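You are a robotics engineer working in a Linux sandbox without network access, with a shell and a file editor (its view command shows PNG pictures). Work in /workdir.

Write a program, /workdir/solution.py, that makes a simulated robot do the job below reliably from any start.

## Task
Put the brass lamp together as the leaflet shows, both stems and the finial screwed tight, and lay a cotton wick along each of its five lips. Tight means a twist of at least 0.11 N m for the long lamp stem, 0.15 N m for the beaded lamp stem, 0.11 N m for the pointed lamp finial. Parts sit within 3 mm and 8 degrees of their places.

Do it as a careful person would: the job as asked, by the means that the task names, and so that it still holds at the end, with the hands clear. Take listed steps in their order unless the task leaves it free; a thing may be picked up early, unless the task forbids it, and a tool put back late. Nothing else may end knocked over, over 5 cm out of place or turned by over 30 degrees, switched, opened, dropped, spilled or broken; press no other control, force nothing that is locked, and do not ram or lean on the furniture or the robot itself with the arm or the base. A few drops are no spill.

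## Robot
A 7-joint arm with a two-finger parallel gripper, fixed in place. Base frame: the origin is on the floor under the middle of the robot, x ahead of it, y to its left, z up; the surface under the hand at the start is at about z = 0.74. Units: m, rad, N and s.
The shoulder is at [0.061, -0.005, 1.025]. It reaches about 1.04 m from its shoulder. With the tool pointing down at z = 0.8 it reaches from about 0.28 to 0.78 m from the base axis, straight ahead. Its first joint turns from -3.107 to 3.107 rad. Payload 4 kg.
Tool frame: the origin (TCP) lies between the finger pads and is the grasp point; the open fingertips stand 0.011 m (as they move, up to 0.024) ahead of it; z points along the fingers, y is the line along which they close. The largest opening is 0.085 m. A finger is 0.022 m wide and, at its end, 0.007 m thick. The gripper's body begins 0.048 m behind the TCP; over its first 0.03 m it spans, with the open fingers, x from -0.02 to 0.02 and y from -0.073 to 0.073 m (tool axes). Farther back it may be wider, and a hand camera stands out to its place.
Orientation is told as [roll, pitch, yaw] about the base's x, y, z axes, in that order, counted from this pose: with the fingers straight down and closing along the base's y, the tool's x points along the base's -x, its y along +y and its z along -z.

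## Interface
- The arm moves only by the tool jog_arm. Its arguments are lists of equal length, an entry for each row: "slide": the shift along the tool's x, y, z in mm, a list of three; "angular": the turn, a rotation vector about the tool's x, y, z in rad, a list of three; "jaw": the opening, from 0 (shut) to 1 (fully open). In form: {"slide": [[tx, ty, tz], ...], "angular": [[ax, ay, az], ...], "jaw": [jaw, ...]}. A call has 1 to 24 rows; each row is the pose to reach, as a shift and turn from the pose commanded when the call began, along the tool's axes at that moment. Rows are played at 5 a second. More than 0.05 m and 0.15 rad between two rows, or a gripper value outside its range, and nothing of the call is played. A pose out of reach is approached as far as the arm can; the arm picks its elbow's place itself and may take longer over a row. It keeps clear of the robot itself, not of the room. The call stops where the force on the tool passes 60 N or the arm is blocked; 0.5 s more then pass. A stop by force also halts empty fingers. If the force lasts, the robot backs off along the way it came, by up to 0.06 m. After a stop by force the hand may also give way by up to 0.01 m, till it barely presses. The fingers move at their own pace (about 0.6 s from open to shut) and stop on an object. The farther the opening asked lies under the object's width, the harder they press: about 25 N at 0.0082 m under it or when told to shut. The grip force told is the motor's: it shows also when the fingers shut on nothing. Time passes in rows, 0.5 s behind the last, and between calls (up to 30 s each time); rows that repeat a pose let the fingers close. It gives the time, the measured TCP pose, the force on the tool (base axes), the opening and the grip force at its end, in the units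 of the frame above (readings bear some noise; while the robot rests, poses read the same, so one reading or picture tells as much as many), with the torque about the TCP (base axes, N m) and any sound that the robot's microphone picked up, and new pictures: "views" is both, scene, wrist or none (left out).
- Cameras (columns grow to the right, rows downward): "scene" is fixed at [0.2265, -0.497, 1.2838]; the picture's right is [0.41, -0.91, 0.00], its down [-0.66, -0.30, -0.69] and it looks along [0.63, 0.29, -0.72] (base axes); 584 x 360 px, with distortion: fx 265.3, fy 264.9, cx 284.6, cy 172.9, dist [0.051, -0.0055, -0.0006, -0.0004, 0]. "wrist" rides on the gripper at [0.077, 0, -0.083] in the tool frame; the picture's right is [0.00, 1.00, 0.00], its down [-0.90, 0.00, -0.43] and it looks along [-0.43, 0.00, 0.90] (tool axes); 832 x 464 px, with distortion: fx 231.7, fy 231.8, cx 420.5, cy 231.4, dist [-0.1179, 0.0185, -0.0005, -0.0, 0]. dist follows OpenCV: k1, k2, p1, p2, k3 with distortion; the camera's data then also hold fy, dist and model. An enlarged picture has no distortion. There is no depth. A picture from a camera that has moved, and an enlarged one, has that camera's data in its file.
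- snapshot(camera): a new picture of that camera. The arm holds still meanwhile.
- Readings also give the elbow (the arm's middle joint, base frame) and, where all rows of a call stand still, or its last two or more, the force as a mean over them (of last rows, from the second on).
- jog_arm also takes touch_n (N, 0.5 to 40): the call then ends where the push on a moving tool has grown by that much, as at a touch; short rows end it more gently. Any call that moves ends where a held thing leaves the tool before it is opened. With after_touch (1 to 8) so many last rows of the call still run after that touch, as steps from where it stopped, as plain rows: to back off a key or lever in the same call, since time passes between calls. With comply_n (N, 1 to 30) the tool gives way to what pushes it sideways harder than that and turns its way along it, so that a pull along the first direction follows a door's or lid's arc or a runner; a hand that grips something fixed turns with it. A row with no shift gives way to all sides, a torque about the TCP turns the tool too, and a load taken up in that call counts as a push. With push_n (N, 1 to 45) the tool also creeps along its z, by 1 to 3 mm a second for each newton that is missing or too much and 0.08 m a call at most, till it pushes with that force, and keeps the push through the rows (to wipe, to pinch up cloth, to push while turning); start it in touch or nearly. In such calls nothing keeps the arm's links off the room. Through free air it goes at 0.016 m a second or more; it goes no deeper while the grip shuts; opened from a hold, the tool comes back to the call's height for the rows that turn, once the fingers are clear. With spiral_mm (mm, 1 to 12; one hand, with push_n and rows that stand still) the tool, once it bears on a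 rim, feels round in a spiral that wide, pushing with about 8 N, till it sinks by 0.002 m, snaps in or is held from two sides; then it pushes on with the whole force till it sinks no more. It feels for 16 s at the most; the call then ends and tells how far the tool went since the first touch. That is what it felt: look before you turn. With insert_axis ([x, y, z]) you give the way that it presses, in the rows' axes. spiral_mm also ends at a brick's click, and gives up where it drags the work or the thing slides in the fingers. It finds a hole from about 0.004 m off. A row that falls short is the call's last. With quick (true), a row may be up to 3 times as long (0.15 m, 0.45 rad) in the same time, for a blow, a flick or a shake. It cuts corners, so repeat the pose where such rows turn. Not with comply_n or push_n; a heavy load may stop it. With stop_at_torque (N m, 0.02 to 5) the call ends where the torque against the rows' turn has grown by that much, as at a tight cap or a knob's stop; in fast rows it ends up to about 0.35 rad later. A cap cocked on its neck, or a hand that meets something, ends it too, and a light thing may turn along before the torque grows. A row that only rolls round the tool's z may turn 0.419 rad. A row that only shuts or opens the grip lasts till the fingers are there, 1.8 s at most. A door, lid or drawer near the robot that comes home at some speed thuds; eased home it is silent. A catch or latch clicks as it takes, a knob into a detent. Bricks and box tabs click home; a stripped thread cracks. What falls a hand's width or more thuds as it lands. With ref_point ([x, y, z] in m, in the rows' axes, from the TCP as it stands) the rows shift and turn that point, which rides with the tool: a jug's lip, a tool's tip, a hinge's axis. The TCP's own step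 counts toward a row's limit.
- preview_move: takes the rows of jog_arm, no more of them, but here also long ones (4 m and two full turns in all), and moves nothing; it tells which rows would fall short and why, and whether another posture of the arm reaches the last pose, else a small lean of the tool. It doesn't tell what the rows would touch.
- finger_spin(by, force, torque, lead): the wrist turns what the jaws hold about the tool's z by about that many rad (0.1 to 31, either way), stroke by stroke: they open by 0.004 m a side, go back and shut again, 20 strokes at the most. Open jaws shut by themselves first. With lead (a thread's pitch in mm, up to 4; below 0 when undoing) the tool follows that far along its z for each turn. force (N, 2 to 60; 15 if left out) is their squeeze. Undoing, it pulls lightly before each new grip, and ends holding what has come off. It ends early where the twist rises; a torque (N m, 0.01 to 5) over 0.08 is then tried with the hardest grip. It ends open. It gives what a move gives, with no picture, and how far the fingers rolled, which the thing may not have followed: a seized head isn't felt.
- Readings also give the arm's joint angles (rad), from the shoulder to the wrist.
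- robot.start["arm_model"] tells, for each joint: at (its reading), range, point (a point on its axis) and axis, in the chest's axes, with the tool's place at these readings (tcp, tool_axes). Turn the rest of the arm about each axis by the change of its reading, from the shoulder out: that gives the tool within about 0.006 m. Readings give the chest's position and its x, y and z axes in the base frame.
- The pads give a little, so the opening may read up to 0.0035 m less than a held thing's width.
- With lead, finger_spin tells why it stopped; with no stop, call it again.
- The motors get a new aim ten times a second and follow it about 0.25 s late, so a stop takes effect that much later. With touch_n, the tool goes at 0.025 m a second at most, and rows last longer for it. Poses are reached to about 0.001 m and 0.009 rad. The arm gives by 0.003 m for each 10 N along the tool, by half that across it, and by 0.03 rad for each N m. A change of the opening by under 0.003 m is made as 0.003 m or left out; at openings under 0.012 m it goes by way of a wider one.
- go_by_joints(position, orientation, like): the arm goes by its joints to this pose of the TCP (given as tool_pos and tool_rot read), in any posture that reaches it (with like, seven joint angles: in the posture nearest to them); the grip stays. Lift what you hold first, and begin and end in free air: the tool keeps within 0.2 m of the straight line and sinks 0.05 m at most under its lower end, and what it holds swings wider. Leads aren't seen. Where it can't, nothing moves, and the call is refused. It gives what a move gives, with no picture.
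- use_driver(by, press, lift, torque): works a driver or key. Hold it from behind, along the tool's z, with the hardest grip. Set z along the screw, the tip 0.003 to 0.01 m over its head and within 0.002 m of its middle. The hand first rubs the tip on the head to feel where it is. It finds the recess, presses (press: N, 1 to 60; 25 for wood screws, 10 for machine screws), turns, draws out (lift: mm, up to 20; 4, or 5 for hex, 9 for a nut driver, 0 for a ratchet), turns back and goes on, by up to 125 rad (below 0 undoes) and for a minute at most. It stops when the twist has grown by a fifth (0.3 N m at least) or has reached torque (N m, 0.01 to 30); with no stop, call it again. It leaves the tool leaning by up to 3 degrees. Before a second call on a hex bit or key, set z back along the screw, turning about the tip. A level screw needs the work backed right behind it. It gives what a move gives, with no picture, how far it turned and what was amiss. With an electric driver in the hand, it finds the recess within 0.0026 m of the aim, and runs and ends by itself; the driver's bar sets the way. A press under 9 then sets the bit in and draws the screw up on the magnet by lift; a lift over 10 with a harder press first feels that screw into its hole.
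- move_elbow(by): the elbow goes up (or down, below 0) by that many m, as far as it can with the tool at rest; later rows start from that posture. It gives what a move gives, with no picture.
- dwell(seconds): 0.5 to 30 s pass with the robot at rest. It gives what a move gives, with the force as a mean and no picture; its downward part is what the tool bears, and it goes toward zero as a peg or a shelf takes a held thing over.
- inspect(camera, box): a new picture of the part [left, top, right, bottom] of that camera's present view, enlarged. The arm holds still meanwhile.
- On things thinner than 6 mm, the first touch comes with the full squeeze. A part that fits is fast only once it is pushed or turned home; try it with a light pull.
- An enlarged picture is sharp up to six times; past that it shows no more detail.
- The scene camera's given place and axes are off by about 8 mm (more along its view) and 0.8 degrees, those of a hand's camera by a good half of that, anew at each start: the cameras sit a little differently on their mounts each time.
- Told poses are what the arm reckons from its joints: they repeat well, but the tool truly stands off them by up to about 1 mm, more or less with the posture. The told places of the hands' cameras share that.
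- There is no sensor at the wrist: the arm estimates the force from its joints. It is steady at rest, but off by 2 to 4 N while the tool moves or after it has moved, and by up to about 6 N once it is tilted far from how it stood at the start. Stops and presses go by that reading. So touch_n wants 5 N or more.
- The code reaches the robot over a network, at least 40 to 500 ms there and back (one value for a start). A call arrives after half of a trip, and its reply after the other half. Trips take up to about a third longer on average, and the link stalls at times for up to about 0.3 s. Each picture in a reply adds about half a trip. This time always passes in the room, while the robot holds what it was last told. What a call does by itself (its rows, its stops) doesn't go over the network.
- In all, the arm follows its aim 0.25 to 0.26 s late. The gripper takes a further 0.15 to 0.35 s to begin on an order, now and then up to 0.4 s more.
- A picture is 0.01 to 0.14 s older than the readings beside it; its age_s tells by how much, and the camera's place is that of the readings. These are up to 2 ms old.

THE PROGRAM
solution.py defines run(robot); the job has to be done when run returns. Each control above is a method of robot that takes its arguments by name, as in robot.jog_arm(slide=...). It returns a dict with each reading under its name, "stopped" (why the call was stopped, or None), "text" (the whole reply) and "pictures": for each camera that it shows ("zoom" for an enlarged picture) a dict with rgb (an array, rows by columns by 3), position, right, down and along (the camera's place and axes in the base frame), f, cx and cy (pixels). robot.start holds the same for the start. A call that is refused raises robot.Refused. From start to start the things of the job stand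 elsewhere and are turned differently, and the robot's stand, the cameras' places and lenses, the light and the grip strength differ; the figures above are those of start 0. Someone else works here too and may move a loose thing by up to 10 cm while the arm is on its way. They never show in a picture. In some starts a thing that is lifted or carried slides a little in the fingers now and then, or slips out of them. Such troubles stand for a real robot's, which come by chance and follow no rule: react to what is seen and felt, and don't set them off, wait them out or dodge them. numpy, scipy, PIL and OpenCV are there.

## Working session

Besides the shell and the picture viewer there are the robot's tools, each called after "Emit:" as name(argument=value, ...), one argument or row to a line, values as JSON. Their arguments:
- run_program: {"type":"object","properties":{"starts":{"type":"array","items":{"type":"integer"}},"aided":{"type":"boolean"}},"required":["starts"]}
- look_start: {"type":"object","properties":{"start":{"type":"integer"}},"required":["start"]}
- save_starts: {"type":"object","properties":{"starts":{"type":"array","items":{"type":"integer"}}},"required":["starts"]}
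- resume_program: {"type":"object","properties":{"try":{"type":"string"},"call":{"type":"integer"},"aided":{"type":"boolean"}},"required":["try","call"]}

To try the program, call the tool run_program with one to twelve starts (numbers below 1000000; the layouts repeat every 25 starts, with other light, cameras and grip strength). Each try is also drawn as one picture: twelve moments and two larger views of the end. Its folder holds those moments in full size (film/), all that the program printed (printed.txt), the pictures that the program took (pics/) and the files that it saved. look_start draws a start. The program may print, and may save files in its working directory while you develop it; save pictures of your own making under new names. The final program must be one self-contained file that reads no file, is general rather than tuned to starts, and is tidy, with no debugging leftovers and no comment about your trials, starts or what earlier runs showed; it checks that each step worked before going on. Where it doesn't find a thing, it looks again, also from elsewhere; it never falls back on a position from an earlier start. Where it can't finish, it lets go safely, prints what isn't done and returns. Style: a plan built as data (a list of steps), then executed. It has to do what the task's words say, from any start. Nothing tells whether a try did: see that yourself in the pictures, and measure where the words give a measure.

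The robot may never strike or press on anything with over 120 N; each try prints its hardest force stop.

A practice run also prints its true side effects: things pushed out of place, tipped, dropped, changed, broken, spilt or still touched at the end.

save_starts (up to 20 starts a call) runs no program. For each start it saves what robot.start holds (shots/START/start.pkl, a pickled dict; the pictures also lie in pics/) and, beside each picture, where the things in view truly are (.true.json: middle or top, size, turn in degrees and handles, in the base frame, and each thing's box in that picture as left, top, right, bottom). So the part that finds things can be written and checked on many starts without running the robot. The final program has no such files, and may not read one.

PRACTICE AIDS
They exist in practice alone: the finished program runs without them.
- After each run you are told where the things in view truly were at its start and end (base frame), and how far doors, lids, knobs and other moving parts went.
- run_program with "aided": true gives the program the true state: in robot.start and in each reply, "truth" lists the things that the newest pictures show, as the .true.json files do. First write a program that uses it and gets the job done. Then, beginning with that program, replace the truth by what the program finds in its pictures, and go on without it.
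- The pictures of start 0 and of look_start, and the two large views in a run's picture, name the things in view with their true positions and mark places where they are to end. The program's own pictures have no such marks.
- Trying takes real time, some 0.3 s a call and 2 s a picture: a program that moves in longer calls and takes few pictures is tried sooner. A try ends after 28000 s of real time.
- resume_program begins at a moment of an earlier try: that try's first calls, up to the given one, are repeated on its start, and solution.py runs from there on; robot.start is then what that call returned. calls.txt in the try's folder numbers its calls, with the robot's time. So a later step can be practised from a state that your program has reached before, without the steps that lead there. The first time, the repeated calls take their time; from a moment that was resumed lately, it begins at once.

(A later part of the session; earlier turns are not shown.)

```bash
cd /workdir && ls dev runs | head -80 && cat dev/p1_vision.py
```

```text
dev:
base.py
build.py
cam.py
dbg.py
fitprof.py
m.pkl
m9.pkl
mkresume.py
mont.py
p1_vision.py
p1b_parts.py
p2_arm.py
p3_job.py
prof.py
resume.py
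siftba.py
t1.py
t2.py
tools.py

runs:
002_start1
003_start0
004_start0
005_start0
006_start0
007_start0
008_start0
009_start1
010_start10
011_start10
012_start10
013_start10
014_start10
015_start10
016_start10
017_start10
018_start10
019_start10
import copy
import itertools
from collections import namedtuple

import cv2
import numpy as np
from scipy.ndimage import gaussian_filter1d
from scipy.spatial import ConvexHull, cKDTree
from scipy.spatial.transform import Rotation

MM = 0.001
UP = np.array([0.0, 0.0, 1.0])
TABLE = 0.74
FINGERS_DOWN = np.diag([-1.0, 1.0, -1.0])


# ---------------------------------------------------------------- geometry

def turn(vector):
    return cv2.Rodrigues(np.asarray(vector, float))[0]


def turn_vector(matrix):
    return Rotation.from_matrix(matrix).as_rotvec()


def unit(v):
    return v / np.maximum(np.linalg.norm(v, axis=-1, keepdims=True), 1e-12)


def turn_onto(a, b):
    """The smallest rotation that takes direction a to direction b."""
    cross = np.cross(a, b)
    if np.linalg.norm(cross) < 1e-9 and a @ b < 0:
        return turn(np.pi * unit(np.cross(a, [0.6, 0.8, 0.0])))
    return turn(unit(cross) * np.arctan2(np.linalg.norm(cross), a @ b))


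def wrap(angle, period=2 * np.pi):
    return (angle + period / 2) % period - period / 2


def heading(angle):
    return np.array([np.cos(angle), np.sin(angle), 0.0])


def flat(v):
    return np.array([v[0], v[1], 0.0])


class Pose:
    def __init__(self, p, R=None):
        self.p = np.array(p, float)
        self.R = np.eye(3) if R is None else np.array(R, float)

    def __matmul__(self, other):
        return Pose(self.p + self.R @ other.p, self.R @ other.R)

    def inverse(self):
        return Pose(-self.R.T @ self.p, self.R.T)

    def apply(self, points):
        return np.asarray(points) @ self.R.T + self.p

    def shifted(self, shift):
        return Pose(self.p + shift, self.R)

    @property
    def axis(self):
        return self.R[:, 2]

    @property
    def tilt(self):
        return np.arccos(np.clip(self.R[2, 2], -1, 1))

    @property
    def yaw(self):
        return np.arctan2(self.R[1, 0], self.R[0, 0])


def finger_reach(width):
    """How far the fingertips stand ahead of the TCP at this opening."""
    link = 57.15 * MM
    return 24 * MM - link + np.sqrt(link ** 2 - (width / 2 - 6 * MM) ** 2)


# ---------------------------------------------------------------- shapes

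class Turned:
    """A turned body: (radius, height) in mm from its underside outward and up, with its sharp creases."""
    CELL = 0.2 * MM
    period = 0.0

    def __init__(self, profile, creases=(), colour='brass'):
        self.profile = np.array(profile, float) * MM
        self.creases, self.colour = set(creases), colour
        self.radius, self.height = self.profile.max(0)
        solid = np.zeros((int(self.height / self.CELL) + 3, int(self.radius / self.CELL) + 3), np.uint8)
        cv2.fillPoly(solid, [np.round(self.profile / self.CELL).astype(np.int32)], 1)
        self.solid = cv2.erode(solid, np.ones((5, 5), np.uint8))
        self.middle = UP * self.CELL * np.average(np.arange(len(solid)), weights=solid @ np.arange(solid.shape[1]))
        a = np.linspace(0, 2 * np.pi, 20, endpoint=False)
        rings = [np.c_[r * np.cos(a), r * np.sin(a), np.full(len(a), z)] for r, z in self.profile]
        self.patches = [np.vstack(pair) for pair in zip(rings, rings[1:])]

    def stances(self):
        """The poses in which the body can rest on the plane z = 0, with its middle over the origin."""
        section = np.vstack([self.profile, self.profile * [-1, 1]])
        hull = ConvexHull(section)
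        for (a, b), (out, up, level) in zip(section[hull.simplices], hull.equations):
            share = (self.middle[::2] - a) @ (b - a) / ((b - a) @ (b - a))
            if out > -1e-6 and 0 < share < 1 and np.linalg.norm(b - a) > 6 * MM:
                R = turn_onto(np.array([out, 0, up]), -UP)
                pose = Pose(-flat(R @ self.middle) - level * UP, R)
                count = 1 if abs(out) < 1e-6 else 24
                yield from (Pose([0, 0, 0], turn(UP * 2 * np.pi * k / count)) @ pose for k in range(count))

    def hides(self, points, eye):
        """Which points (body frame) the body covers from the eye."""
        ray = unit(eye - points)
        steps = np.arange(1 * MM, np.hypot(2 * self.radius, self.height), 1 * MM)
        nearest = -np.sum((points - [0, 0, self.height / 2]) * ray, 1)
        begin = np.maximum(nearest - np.hypot(self.radius, self.height / 2), 0)
        q = points[:, None] + ray[:, None] * (begin[:, None] + steps)[..., None]
        i = np.round(q[..., 2] / self.CELL).astype(int)
        j = np.round(np.hypot(q[..., 0], q[..., 1]) / self.CELL).astype(int)
        within = (i >= 0) & (i < self.solid.shape[0]) & (j < self.solid.shape[1])
        return (self.solid[i * within, j * within] * within).any(1)

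    def contour(self, eye):
        """Points and tangents (body frame) of the edges that show from the eye."""
        rz, reach, side = self.profile, np.hypot(eye[0], eye[1]), np.arctan2(eye[1], eye[0])
        along = np.diff(rz, axis=0)
        normal = unit(np.c_[along[:, 1], -along[:, 0]])
        points, tangents = [], []

        def facing(k, angles):
            return normal[k, 0] * (reach * np.cos(angles - side) - rz[k, 0]) + normal[k, 1] * (eye[2] - rz[k, 1]) > 0

        for k in range(1, len(rz) - 1):
            r, z = rz[k]
            if r < 2.5 * MM or along[k - 1, 0] * along[k, 1] - along[k - 1, 1] * along[k, 0] <= 0:
                continue
            angles = np.linspace(0, 2 * np.pi, int(16 + r / (0.45 * MM)), endpoint=False)
            below, above = facing(k - 1, angles), facing(k, angles)
            a = angles[below | above if k in self.creases else below != above]
            points.append(np.c_[r * np.cos(a), r * np.sin(a), np.full(len(a), z)])
            tangents.append(np.c_[-np.sin(a), np.cos(a), np.zeros(len(a))])
        for k in range(len(along)):
            count = int(np.linalg.norm(along[k]) / (1.8 * MM))
            if count == 0 or normal[k, 0] < 0.1:
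                continue
            cosine = (normal[k, 0] * rz[k, 0] - normal[k, 1] * (eye[2] - rz[k, 1])) / (normal[k, 0] * reach + 1e-12)
            if abs(cosine) > 0.98:
                continue
            r, z = (rz[k] + along[k] * (np.arange(count)[:, None] + 0.5) / count).T
            for a in side + np.arccos(cosine) * np.array([-1, 1]):
                points.append(np.c_[r * np.cos(a), r * np.sin(a), z])
                tangents.append(np.tile(unit(along[k, 0] * heading(a) + along[k, 1] * UP), (count, 1)))
        points, tangents = np.vstack(points), np.vstack(tangents)
        shown = ~self.hides(points, eye)
        return points[shown], tangents[shown]


class Star:
    """A lipped bowl round a turned hub; its rim is (degrees from a lip, radius, height) in mm, a lip along x."""
    colour = 'brass'
    period = 2 * np.pi / 5

    def __init__(self, rim, hub):
        self.table, self.hub = np.array(rim, float).T * [[np.pi / 180], [MM], [MM]], hub
        self.rim = self.rim_at(np.linspace(0, 2 * np.pi, 240, endpoint=False))
        self.radius, self.height, self.middle = self.table[1].max(), hub.height, hub.middle
        corners = self.rim[::4]
        self.patches = hub.patches + [np.array([[0, 0, 0], a, b]) for a, b in zip(corners, np.roll(corners, 1, 0))]

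    def rim_at(self, angles):
        r, z = (np.interp(np.abs(wrap(angles, self.period)), self.table[0], row) for row in self.table[1:])
        return np.c_[r * np.cos(angles), r * np.sin(angles), z]

    def stances(self):
        for pose in self.hub.stances():
            if abs(pose.axis[2]) > 0.9:
                yield from (Pose([0, 0, 0], turn(UP * self.period * k / 12)) @ pose for k in range(12))

    def hides(self, points, eye):
        rise = eye[2] - points[:, 2]
        share = (self.rim[:, 2].mean() - points[:, 2]) / np.where(np.abs(rise) < 1e-6, 1e-6, rise)
        x, y, _ = (points + (eye - points) * share[:, None]).T
        covered = np.hypot(x, y) < np.hypot(*self.rim_at(np.arctan2(y, x)).T[:2]) + 2 * MM
        return self.hub.hides(points, eye) | (covered & (share > 0) & (share < 1) & ((points[:, 2] < 1 * MM) | (rise < 0)))

    def contour(self, eye):
        points, tangents = self.hub.contour(eye)
        shown, clear = ~self.hides(points, eye), ~self.hub.hides(self.rim, eye)
        along = unit(np.roll(self.rim, -1, 0) - np.roll(self.rim, 1, 0))
        return np.vstack([points[shown], self.rim[clear]]), np.vstack([tangents[shown], along[clear]])


class Stack:
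    """Shapes, each at its pose, that stand as one thing."""
    colour = 'brass'

    def __init__(self, members):
        self.members = list(members)
        self.period = max(shape.period for shape, _ in self.members)
        self.patches = [pose.apply(patch) for shape, pose in self.members for patch in shape.patches]
        self.radius = max(shape.radius for shape, _ in self.members)
        self.height = np.vstack(self.patches)[:, 2].max()
        self.middle = UP * self.height / 2

    def stances(self):
        count = 12 if self.period else 1
        return (Pose([0, 0, 0], turn(UP * self.period * k / count)) for k in range(count))

    def hides(self, points, eye):
        return screened(points, eye, self.members)

    def contour(self, eye):
        points, tangents = [], []
        for k, (shape, pose) in enumerate(self.members):
            p, t = shape.contour(pose.inverse().apply(eye))
            shown = ~screened(pose.apply(p), eye, self.members[:k] + self.members[k + 1:])
            points.append(pose.apply(p[shown]))
            tangents.append(t[shown] @ pose.R.T)
        return np.vstack(points), np.vstack(tangents)


def screened(points, eye, screens):
    """Which points are covered from the eye by any of the (shape, pose) screens."""
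    covered = np.zeros(len(points), bool)
    for shape, pose in screens:
        back = pose.inverse()
        covered |= shape.hides(back.apply(points), back.apply(eye))
    return covered


# ---------------------------------------------------------------- pictures

class View:
    """A picture with its camera; hand and width tell where the fingers are, grey what the colour cast is."""

    def __init__(self, picture, hand=None, width=0.085, grey=(1, 1, 1)):
        u, _, vt = np.linalg.svd(np.c_[picture['right'], picture['down'], picture['along']])
        self.camera = self.told = Pose(picture['position'], u @ vt)
        self.hand, self.width = hand, width
        self.focal = np.array([picture['f'], picture.get('fy', picture['f'])])
        self.centre = np.array([picture['cx'], picture['cy']])
        self.dist = np.array(picture.get('dist', np.zeros(5)), float)
        self.rgb = picture['rgb']
        self.size = np.array(self.rgb.shape[1::-1])
        self.colours = cv2.GaussianBlur((self.rgb / np.array(grey)).astype(np.float32), (0, 0), 0.7)
        self.maps = {}
        r, g, b = cv2.split(self.colours)
        self.channels = cv2.merge([0.2 * (r + g + b), g - b, r - g])
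        self.grain = 1.0 + np.median(np.linalg.norm(self.channels[::4, 1::4] - self.channels[::4, ::4][:, :len(self.channels[0, 1::4])], axis=2))

    def project(self, points):
        q = (np.asarray(points) - self.camera.p) @ self.camera.R
        depth = np.maximum(q[..., 2], 1e-3)
        x, y = q[..., 0] / depth, q[..., 1] / depth
        k1, k2, p1, p2, _ = self.dist
        r2 = np.minimum(x * x + y * y, 9.0)
        gain = 1 + k1 * r2 + k2 * r2 * r2
        return np.stack([x * gain + 2 * p1 * x * y + p2 * (r2 + 2 * x * x),
                         y * gain + p1 * (r2 + 2 * y * y) + 2 * p2 * x * y], -1) * self.focal + self.centre

    def on_plane(self, pixels, z):
        """Where the pixels' rays meet the level z."""
        K = np.array([[self.focal[0], 0, self.centre[0]], [0, self.focal[1], self.centre[1]], [0, 0, 1]])
        xy = cv2.undistortPointsIter(np.asarray(pixels, float).reshape(-1, 1, 2), K, self.dist, None, None, (3, 30, 1e-6))
        rays = np.c_[xy[:, 0], np.ones(len(xy))] @ self.camera.R.T
        return self.camera.p + rays * (z - self.camera.p[2]) / np.minimum(rays[:, 2:], -1e-3)

    def scale(self, point):
        """Pixels per metre near the point."""
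        return self.focal[0] / np.linalg.norm(point - self.camera.p)

    def shows(self, points, margin=4):
        """Which points lie in the picture and are not behind the gripper."""
        pixels = self.project(points)
        shown = np.all((pixels > margin) & (pixels < self.size - margin), axis=-1)
        shown &= (points - self.camera.p) @ self.camera.axis > 0.02
        if self.hand is not None:
            to_hand = self.hand.inverse()
            q, eye, tip = to_hand.apply(points), to_hand.apply(self.camera.p), finger_reach(self.width)
            for x in (12 * MM, 0.0, -12 * MM):
                share = (eye[0] - x) / np.maximum(eye[0] - q[:, 0], 1e-6)
                _, y, z = (eye + (q - eye) * share[:, None]).T
                beyond = np.abs(y) - self.width / 2
                finger = (z < tip + 1.5 * MM) & (beyond > -0.4 * MM) & (beyond < 9 * MM + 0.9 * (tip - z))
                gap = np.interp(z, [-50 * MM, tip - 42 * MM], [5 * MM, self.width / 2 + 2 * MM])
                knuckle = (z < tip - 42 * MM) & (np.abs(y) > gap) & (np.abs(y) < 0.08)
                shown &= ~((share < 1) & (finger | knuckle))
        return shown

    def likeness(self, colour):
        """How much each pixel looks like brass or like a strip of cotton, from 0 to 1."""
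        if colour not in self.maps:
            r, g, b = cv2.split(self.colours)
            yellow = (g - b) / (g + 10)
            if colour == 'brass':
                hue = (g - b) / (np.maximum(r - b, 0) + 10)
                glare = 0.6 * (np.minimum(r, g) > 240)
                like = np.maximum.reduce([(yellow - 0.3) / 0.2, (hue - 0.55) / 0.15 * (yellow > 0.15), glare])
            else:
                pale = np.minimum(r, b)
                size = min(5 + 2 * int(12 * MM * self.focal[0] / max(self.camera.p[2] - TABLE, 0.1)), 151)
                ground = cv2.medianBlur(np.minimum(pale, 255).astype(np.uint8), size)
                like = np.minimum(((pale - ground) / (pale + 25) - 0.08) / 0.12, (0.33 - np.abs(r - b) / (r + 10)) / 0.12)
            self.maps[colour] = np.clip(like, 0, 1).astype(np.float32)
        return self.maps[colour]

    def slopes(self, pixels, normals, span, colour):
        """Strength of the colour change across each edge point, every half pixel within the span."""
        channels = self.channels if colour == 'brass' else np.float32(25 * self.grain) * self.likeness(colour)
        steps = np.arange(-span - 1, span + 1.01, 0.5)
        sideways = np.c_[-normals[:, 1], normals[:, 0]]
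        total = 0
        for aside in (-1.5, 0.0, 1.5):
            q = (pixels[:, None] + sideways[:, None] * aside + normals[:, None] * steps[:, None]).astype(np.float32)
            total = total + np.atleast_3d(cv2.remap(channels, q, None, cv2.INTER_LINEAR, borderMode=cv2.BORDER_REPLICATE))
        return steps[1:-1], np.linalg.norm(total[:, 2:] - total[:, :-2], axis=2) / 3

    def edges(self, pixels, normals, span, colour='brass'):
        """For each point the distance along its normal to the likeliest edge, and a weight from 0 to 1."""
        steps, slope = self.slopes(pixels, normals, span, colour)
        inner = slope[:, 1:-1]
        peaks = (inner >= slope[:, 2:]) & (inner > slope[:, :-2])
        merit = np.sqrt(inner) * np.exp(-0.5 * (steps[1:-1] / (0.6 * span)) ** 2) * peaks
        best, rows = merit.argmax(1) + 1, np.arange(len(pixels))
        before, at, after = slope[rows, best - 1], slope[rows, best], slope[rows, best + 1]
        offset = steps[best] + np.clip(0.25 * (before - after) / np.minimum(before - 2 * at + after, -1e-6), -0.5, 0.5)
        return offset, np.clip(at / self.grain - 1, 0, 2) / 2 * peaks.any(1)


# ---------------------------------------------------------------- fitting shapes to pictures

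def outline(view, shape, pose, screens=()):
    """The shape's edge points (body frame) that the view can show, with their pixels and normals."""
    points, tangents = shape.contour(pose.inverse().apply(view.camera.p))
    world = pose.apply(points)
    shown = view.shows(world) & ~screened(world, view.camera.p, screens)
    points, tangents = points[shown], tangents[shown]
    pixels = view.project(pose.apply(points))
    along = unit(view.project(pose.apply(points + 0.2 * MM * tangents)) - pixels)
    return points, pixels, np.c_[along[:, 1], -along[:, 0]]


def nudged(pose, change, pivot):
    """The pose shifted by change[:3] and turned by change[3:] about its pivot (body frame)."""
    R = turn(change[3:]) @ pose.R
    return Pose(pose.apply(pivot) + change[:3] - R @ pivot, R)


def solve_step(slopes, misses, weights, offset, spread, softness):
    """A robust Gauss-Newton step; offset is the way gone from the prior, spread its standard deviation."""
    step, prior = np.zeros(len(spread)), 1 / np.maximum(spread, 1e-7) ** 2
    for _ in range(5):
        w = weights / (1 + ((misses - slopes @ step) / softness) ** 2) ** 2 / (4 + softness ** 2)
        step = np.linalg.solve(slopes.T @ (slopes * w[:, None]) + np.diag(prior), slopes.T @ (w * misses) - prior * offset)
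    return step


Fit = namedtuple('Fit', 'pose quality count')
FAIR, SURE = 0.5, 0.75


def fit(views, shape, pose, spread, search=2 * MM, screens=(), pivot=None, axes=np.eye(3)):
    """Draws the shape's edges onto those of the views. Quality is the share of them that is found there.

    Spread tells how far the pose may shift along the axes and turn about them, round the pivot."""
    pivot = shape.middle if pivot is None else pivot
    spread, change, basis = np.array(spread, float), np.zeros(6), np.kron(np.eye(2), axes)
    scale = views[0].scale(pose.p)
    finest = max(1.5, (0.35 * MM if shape.colour == 'brass' else 1.2 * MM) * scale)
    widest = max(finest, search * scale)
    for span in [widest] + [s for s in widest * 0.6 ** np.arange(8) if s > finest] + [finest] * 2:
        slopes, misses, weights = [], [], []
        now = nudged(pose, basis @ change, pivot)
        for view in views:
            points, pixels, normals = outline(view, shape, now, screens)
            if len(points) < 8:
                continue
            miss, weight = view.edges(pixels, normals, span, shape.colour)
            moved = [view.project(nudged(pose, basis @ (change + 1e-5 * e), pivot).apply(points)) for e in np.eye(6)]
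            slopes.append(np.array([np.sum((m - pixels) * normals, 1) for m in moved]).T / 1e-5)
            misses.append(miss)
            weights.append(weight)
        if not slopes:
            return Fit(pose, 0.0, 0)
        slopes, misses, weights = np.vstack(slopes), np.concatenate(misses), np.concatenate(weights)
        step = solve_step(slopes, misses, weights, change, spread, span / 2)
        change += step
    found = weights * (np.abs(misses - slopes @ step) < 0.5 * finest)
    return Fit(nudged(pose, basis @ change, pivot), found.sum() / max(len(found), 40), len(found))


def best_of(fits):
    """The best of the fits, which are worked out only until one is plainly right."""
    best = None
    for one in fits:
        best = one if best is None or one.quality > best.quality else best
        if best.quality > SURE:
            break
    return best


def calibrate(views, shape, pose, mount):
    """The camera's true place on its mount, from views of one upright thing, and that thing's fit in each."""
    spread = np.array([10 * MM] * 3 + [0.02] * 3 + [20 * MM] * 3)
    change = np.zeros(9)

    def state(c):
        return mount @ Pose(c[:3], turn(c[3:6])), pose.shifted(c[6:])

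    seen = []
    for view, own in views:
        points, pixels, normals = outline(view, shape, own)
        miss, weight = view.edges(pixels, normals, 2.0)
        seen.append((copy.copy(view), points @ own.R.T, pixels + normals * miss[:, None], normals, weight))

    def misses(c):
        trial_mount, trial_pose = state(c)
        out = []
        for view, points, pixels, normals, _ in seen:
            view.camera = view.told @ trial_mount
            out.append(np.sum((pixels - view.project(points + trial_pose.p)) * normals, 1))
        return np.concatenate(out)

    weights = np.concatenate([s[4] for s in seen])
    for softness in (30, 10, 3, 1.5, 1, 1):
        miss = misses(change)
        slopes = np.array([miss - misses(change + 1e-5 * e) for e in np.eye(9)]).T / 1e-5
        change += solve_step(slopes, miss, weights, change, spread, softness)
    return state(change)


def silhouette(view, shape, pose, zoom, margin):
    """The shape's filled picture at that zoom, and the view's pixel at its corner."""
    polygons = [view.project(pose.apply(patch)) * zoom for patch in shape.patches]
    corner = np.floor(np.vstack(polygons).min(0)) - margin
    size = np.minimum(np.vstack(polygons).max(0) - corner + margin + 2, 900).astype(int)
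    mask = np.zeros(size[::-1], np.uint8)
    for polygon in polygons:
        cv2.fillConvexPoly(mask, cv2.convexHull(np.round((polygon - corner) * 16).astype(np.int32)), 1, cv2.LINE_8, 4)
    return mask, corner


def overlap(view, shape, pose, reach):
    """Slides the shape's silhouette over the picture's colours; gives the best score (1 at most) and pose."""
    middle = pose.apply(shape.middle)
    zoom = min(2.0, np.clip(45 / shape.radius, 700, 1800) / view.scale(middle))
    band, slack = (int(np.ceil(d * zoom * view.scale(middle))) for d in (4 * MM, reach))
    inside, corner = silhouette(view, shape, pose, zoom, band)
    around = cv2.dilate(inside, cv2.getStructuringElement(cv2.MORPH_ELLIPSE, (2 * band + 1,) * 2)) - inside
    template = (inside / max(inside.sum(), 1) - around / max(around.sum(), 1)).astype(np.float32)
    size = tuple(int(n) + 2 * slack for n in inside.shape[::-1])
    region = cv2.warpAffine(view.likeness(shape.colour), np.c_[np.eye(2) * zoom, slack - corner], size, borderValue=0.4)
    _, score, _, best = cv2.minMaxLoc(cv2.matchTemplate(region, template, cv2.TM_CCORR))
    moved = view.on_plane(view.project(middle) + (np.array(best) - slack) / zoom, middle[2])[0]
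    return score, pose.shifted(moved - middle)


def blobs(view, colour):
    """Boxes (corner pixels) round the patches of that colour that are of a size with the lamp's parts."""
    mask = (view.likeness(colour) > 0.5).astype(np.uint8)
    if colour == 'brass':
        mask = cv2.morphologyEx(cv2.morphologyEx(mask, cv2.MORPH_CLOSE, np.ones((3, 3))), cv2.MORPH_OPEN, np.ones((3, 3)))
    count, labels = cv2.connectedComponents(mask)
    for label in np.flatnonzero(np.bincount(labels.ravel(), minlength=count)[1:] >= 15) + 1:
        pixels = np.argwhere(labels == label)[:, ::-1]
        points = view.on_plane(pixels[::1 + len(pixels) // 300], TABLE + 15 * MM)
        width, length = sorted(cv2.minAreaRect(points[:, :2].astype(np.float32))[1])
        sized = 15 * MM < width and length < 0.4 if colour == 'brass' else width < 14 * MM and 30 * MM < length < 60 * MM
        if sized and view.shows(points).mean() > 0.6:
            yield points


def locate(view, shape, pose, reach, screens=()):
    """The fit of a thing that rests somewhere within reach of the pose, level or askew."""
    def settled(start, search=2.5 * MM):
        found = fit([view], shape, start, [4 * MM] * 3 + [0.1, 0.1, 0.2], search, screens)
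        if abs(found.pose.axis[2]) > np.cos(0.05):
            level = turn_vector(turn_onto(found.pose.axis, np.sign(found.pose.axis[2]) * UP))
            start = nudged(found.pose, np.r_[0, 0, 0, level], shape.middle)
            plumb = fit([view], shape, start, [4 * MM] * 3 + [0, 0, 0.2], 1 * MM, screens)
            return plumb if plumb.quality > found.quality - 0.08 else found
        return found

    def starts():
        slid = overlap(view, shape, overlap(view, shape, pose, reach)[1], 3 * MM)[1]
        yield from (slid, pose)
        if shape.radius > shape.height:
            for angle in np.arange(8) * np.pi / 4:
                yield overlap(view, shape, nudged(slid, np.r_[4 * MM * UP, 0.25 * heading(angle)], shape.middle), 6 * MM)[1]

    return best_of(settled(start) for start in starts())


def guesses(view, shape, points):
    """The shape's likeliest stances on the patch of colour at these points, with their scores, best first."""
    pixel, reach = view.project(points.mean(0)), np.ptp(points, axis=0).max() / 2 + 5 * MM
    best = {}
    for stance in shape.stances():
        pose = stance.shifted(view.on_plane(pixel, TABLE + 5 * MM + stance.apply(shape.middle)[2])[0])
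        pose.p[2] = TABLE + stance.p[2] + (15 * MM if shape.colour == 'cotton' else 4 * MM)
        score, pose = overlap(view, shape, pose, min(reach, 0.08))
        kind = round(stance.tilt, 2)
        best[kind] = max(best.get(kind, (-1, None)), (score, pose), key=lambda guess: guess[0])
    return sorted((overlap(view, shape, pose, 4 * MM) for _, pose in best.values()), key=lambda guess: -guess[0])


def twist(view, shape, pose):
    """How plainly the cord's strands show along it: the share of its shading that repeats at their spacing."""
    along = np.arange(3 * MM, shape.height - 3 * MM, 0.4 * MM)
    pixels = view.project(pose.apply(along[:, None] * UP)).astype(np.float32)
    shade = np.log(cv2.remap(view.colours, pixels[None], None, cv2.INTER_LINEAR)[0].sum(1) + 20)
    shade -= gaussian_filter1d(shade, 6)
    waves = np.exp(2j * np.pi * along / (np.arange(3.5, 6.5, 0.1)[:, None] * MM))
    return 2 * np.max(np.abs(waves @ shade / len(along))) ** 2 / (shade.var() + 0.005 ** 2)
```

```bash
cd /workdir && cat dev/p1b_parts.py dev/p2_arm.py
```

```text
# ---------------------------------------------------------------- the lamp

FOOT = Turned([(0, 0), (63.6, 0), (63.7, 5.4), (57.9, 7.3), (56.7, 11.2), (40, 19), (24, 27), (17.5, 35), (19.6, 36.3),
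               (19.6, 42), (3.9, 42), (3.9, 48.5), (2.9, 49.6), (0, 49.6)], [9])
LONG_STEM = Turned([(0, 0), (16.9, 0), (16.9, 10.7), (11, 14.4), (14.9, 24), (14.9, 40), (9.8, 55.5), (14.9, 60),
                    (14.9, 67.8), (3.9, 68), (3.9, 90.2), (3, 91.5), (0, 91.5)], [2, 8])
RING = Turned([(4.5, 0), (14, 0), (26.1, 2), (28, 4), (28, 12), (26.1, 14), (12, 16), (4.5, 16), (4.5, 0)], [4, 7])
BEADED_STEM = Turned([(0, 0), (14.9, 0), (14.9, 10.8), (10, 14.5), (13.1, 18.6), (9, 23.5), (13.1, 28.7), (9, 34),
                      (13.1, 38.9), (9, 44), (13.9, 48.8), (13.9, 55.8), (3.9, 56), (3.9, 106.2), (3, 107.5),
                      (0, 107.5)], [2, 11])
DISH = Turned([(4.5, 0), (25, 0), (36, 3), (40.1, 8.9), (34, 5), (11.5, 3), (11.5, 18), (4.5, 18), (4.5, 0)], [6, 7])
BOWL = Star([(0, 62.1, 13.5), (2, 61.9, 13.5), (3, 61.7, 13.7), (4, 60.6, 14.3), (5, 59.3, 15.1), (6, 58.1, 15.9),
             (8, 55.6, 16.9), (10, 52.9, 16.9), (12, 50.5, 17), (15, 47.5, 17.2), (18, 45.9, 17.2), (22, 44.2, 17.1),
             (26, 42.8, 17.1), (31, 42, 17.2), (36, 41.6, 17.2)],
            Turned([(4.5, 0), (11.5, 0), (11.5, 6), (11.5, 26), (4.5, 26), (4.5, 0)], [3, 4]))
FINIAL = Turned([(0, 0), (12.9, 0), (12.9, 10.8), (8.2, 14.3), (13.4, 22), (13.4, 31), (6.6, 43.9), (8, 48.2),
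                 (3.9, 54), (0.9, 66), (0, 66)], [2])
WICK = Turned([(0, 0), (2.6, 0), (2.6, 47), (0, 47)], [], 'cotton')


# ---------------------------------------------------------------- the arm

FULL_OPENING = 0.085
WRIST_LENGTH = 0.31
WRIST_REACH = 0.715


class Trouble(Exception):
    """A step did not come out as it should."""


def hand_pose(position, yaw, lean=(0.0, 0.0, 0.0)):
    """The tool with its fingers down; at yaw 0 its camera is on the side of -x."""
    return Pose(position, turn(lean) @ turn(yaw * UP) @ FINGERS_DOWN)


def yaw_and_lean(hand):
    lean = turn_onto(-UP, hand.axis)
    return Pose(hand.p, lean.T @ hand.R @ FINGERS_DOWN).yaw, turn_vector(lean)


class Arm:
    """Moves the tool to poses in the base frame and takes the hand camera's pictures."""

    def __init__(self, robot):
        self.robot = robot
        self.mount = Pose([0, 0, 0])
        self.shoulder = np.add(robot.start['chest position'], robot.start['arm_model']['point'][1])
        self.note(robot.start)
        self.aim, self.opening = self.hand, min(self.width, FULL_OPENING)
        self.lens = View(robot.start['pictures']['wrist'])
        self.bracket = self.hand.inverse() @ self.lens.told
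        pixels = self.lens.colours[::4, ::4].reshape(-1, 3)
        plain = pixels[(pixels.min(1) > 0.75 * pixels.max(1)) & (pixels.min(1) > 30)]
        self.grey = np.median(plain / plain[:, 1:2], axis=0) if len(plain) else np.ones(3)

    def note(self, reply):
        self.reply = reply
        self.hand = Pose(reply['tool_pos'], Rotation.from_euler('xyz', reply['tool_rot']).as_matrix() @ FINGERS_DOWN)
        self.width, self.force = reply['width'], np.array(reply.get('mean force', reply['wrist_force']))
        return reply

    def bearing(self, position):
        return np.arctan2(*(position - self.shoulder)[1::-1])

    def wrist_angle(self, hand):
        """About where the last joint stands at this pose."""
        return wrap(yaw_and_lean(hand)[0] - self.bearing(hand.p) - np.pi)

    def stretch(self, hand):
        return np.linalg.norm(hand.p - WRIST_LENGTH * hand.axis - self.shoulder)

    def within_reach(self, hand):
        """The pose, leaning outward as far as the arm's length makes it necessary."""
        lean = turn(0.01 * np.cross(heading(self.bearing(hand.p)), UP))
        for _ in range(70):
            if self.stretch(hand) <= WRIST_REACH:
                break
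            hand = Pose(hand.p, lean @ hand.R)
        return hand

    def drawn_in(self, hand):
        """The pose, brought as much nearer to the robot as the arm's length makes it necessary."""
        for _ in range(100):
            if self.stretch(hand) <= WRIST_REACH:
                break
            hand = hand.shifted(-3 * MM * heading(self.bearing(hand.p)))
        return hand

    def play(self, poses, **options):
        """Runs through the poses; tells whether a touch or a stop ended that early."""
        while poses:
            rows, poses = poses[:21], poses[21:]
            steps = [self.aim.inverse() @ pose for pose in rows]
            reply = self.note(self.robot.jog_arm(
                slide=[(step.p / MM).tolist() for step in steps],
                angular=[turn_vector(step.R).tolist() for step in steps],
                jaw=[self.opening / FULL_OPENING] * len(rows), views='none', **options))
            if reply['stopped'] or 'out of reach' in reply['text']:
                self.aim = self.hand
                return True
            self.aim = rows[-1]
        return False

    def line(self, start, goal, pace, wrist):
        """Poses from start, where the last joint is at wrist, straight to goal, easing in and out."""
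        (yaw, lean), (_, goal_lean) = yaw_and_lean(start), yaw_and_lean(goal)
        here = wrist + wrap(self.wrist_angle(start) - wrist)
        swing = self.wrist_angle(goal) - here + self.bearing(goal.p) - self.bearing(start.p)
        if abs(wrap(swing)) < 0.3 and abs(here + wrap(swing)) < 3.5:
            swing = wrap(swing)
        rows = max(np.linalg.norm(goal.p - start.p) / pace, np.hypot(swing, np.linalg.norm(goal_lean - lean)) / 0.125)
        speeds = np.array([1.0] if rows <= 0.5 else [0.5] + [1.0] * int(np.ceil(rows - 1)) + [0.5])
        poses = [hand_pose(start.p + s * (goal.p - start.p), yaw + s * swing, lean + s * (goal_lean - lean))
                 for s in np.cumsum(speeds) / speeds.sum()]
        return poses, here + swing - self.bearing(goal.p) + self.bearing(start.p)

    def move(self, *goals, pace=0.04, opening=None, rest=3, **options):
        """Goes straight from goal to goal; tells whether it was stopped on the way."""
        self.opening = self.opening if opening is None else opening
        poses, start, wrist = [], self.aim, self.reply['joint angles'][6]
        for goal in goals:
            part, wrist = self.line(start, goal, pace, wrist)
            poses, start = poses + part, goal
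        return self.play(poses + poses[-1:] * rest, **options)

    def go(self, *goals, **options):
        """A move through free air; it also takes up half of what the arm stands off its aim."""
        off = self.aim.inverse() @ self.hand
        self.aim = self.aim @ Pose(off.p / 2, turn(turn_vector(off.R) / 2))
        if self.move(*goals, **options):
            raise Trouble(self.reply['stopped'] or 'a pose is out of reach')

    def settle(self, goal, point=(0, 0, 0)):
        """Goes to a near goal until the point (tool frame) is as close to its place as the arm can bring it."""
        for tolerance in np.array([0.3, 0.4, 0.5, 0.6, 0.7]) * MM:
            if (np.linalg.norm(self.hand.apply(point) - goal.apply(point)) < tolerance
                    and np.linalg.norm(turn_vector(self.hand.R @ goal.R.T)) < 0.012):
                break
            self.go(goal, pace=0.02)

    def feel(self, shift, force, pace=2 * MM):
        """Shifts the tool until it touches something; tells whether it did."""
        return self.move(self.aim.shifted(shift), pace=pace, rest=0, touch_n=force)

    def jaws(self, opening):
        self.opening = opening
        self.play([self.aim] * 4)

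    def view(self, picture):
        """The picture, placed by the tool's reading so that what it shows lies in the tool's own reckoning."""
        view = View(picture, self.hand, self.width, self.grey)
        view.told.p = self.hand.p + view.told.R @ self.bracket.R.T @ self.bracket.p
        view.camera = view.told @ self.mount
        return view

    def look(self):
        return self.view(self.robot.snapshot(camera='wrist')['pictures']['wrist'])

    def zoom(self, points):
        """An enlarged picture that takes in the points."""
        frame = self.lens
        frame.camera = self.hand @ self.bracket @ self.mount
        pixels = frame.project(points)
        low, high = pixels.min(0), pixels.max(0)
        half = frame.size * np.clip(np.max((high - low + 16) / frame.size), 1 / 6, 0.7) / 2
        middle = np.clip((low + high) / 2, half, frame.size - half)
        box = [int(v) for v in np.r_[middle - half, middle + half]]
        return self.view(self.robot.inspect(camera='wrist', box=box)['pictures']['zoom'])
```

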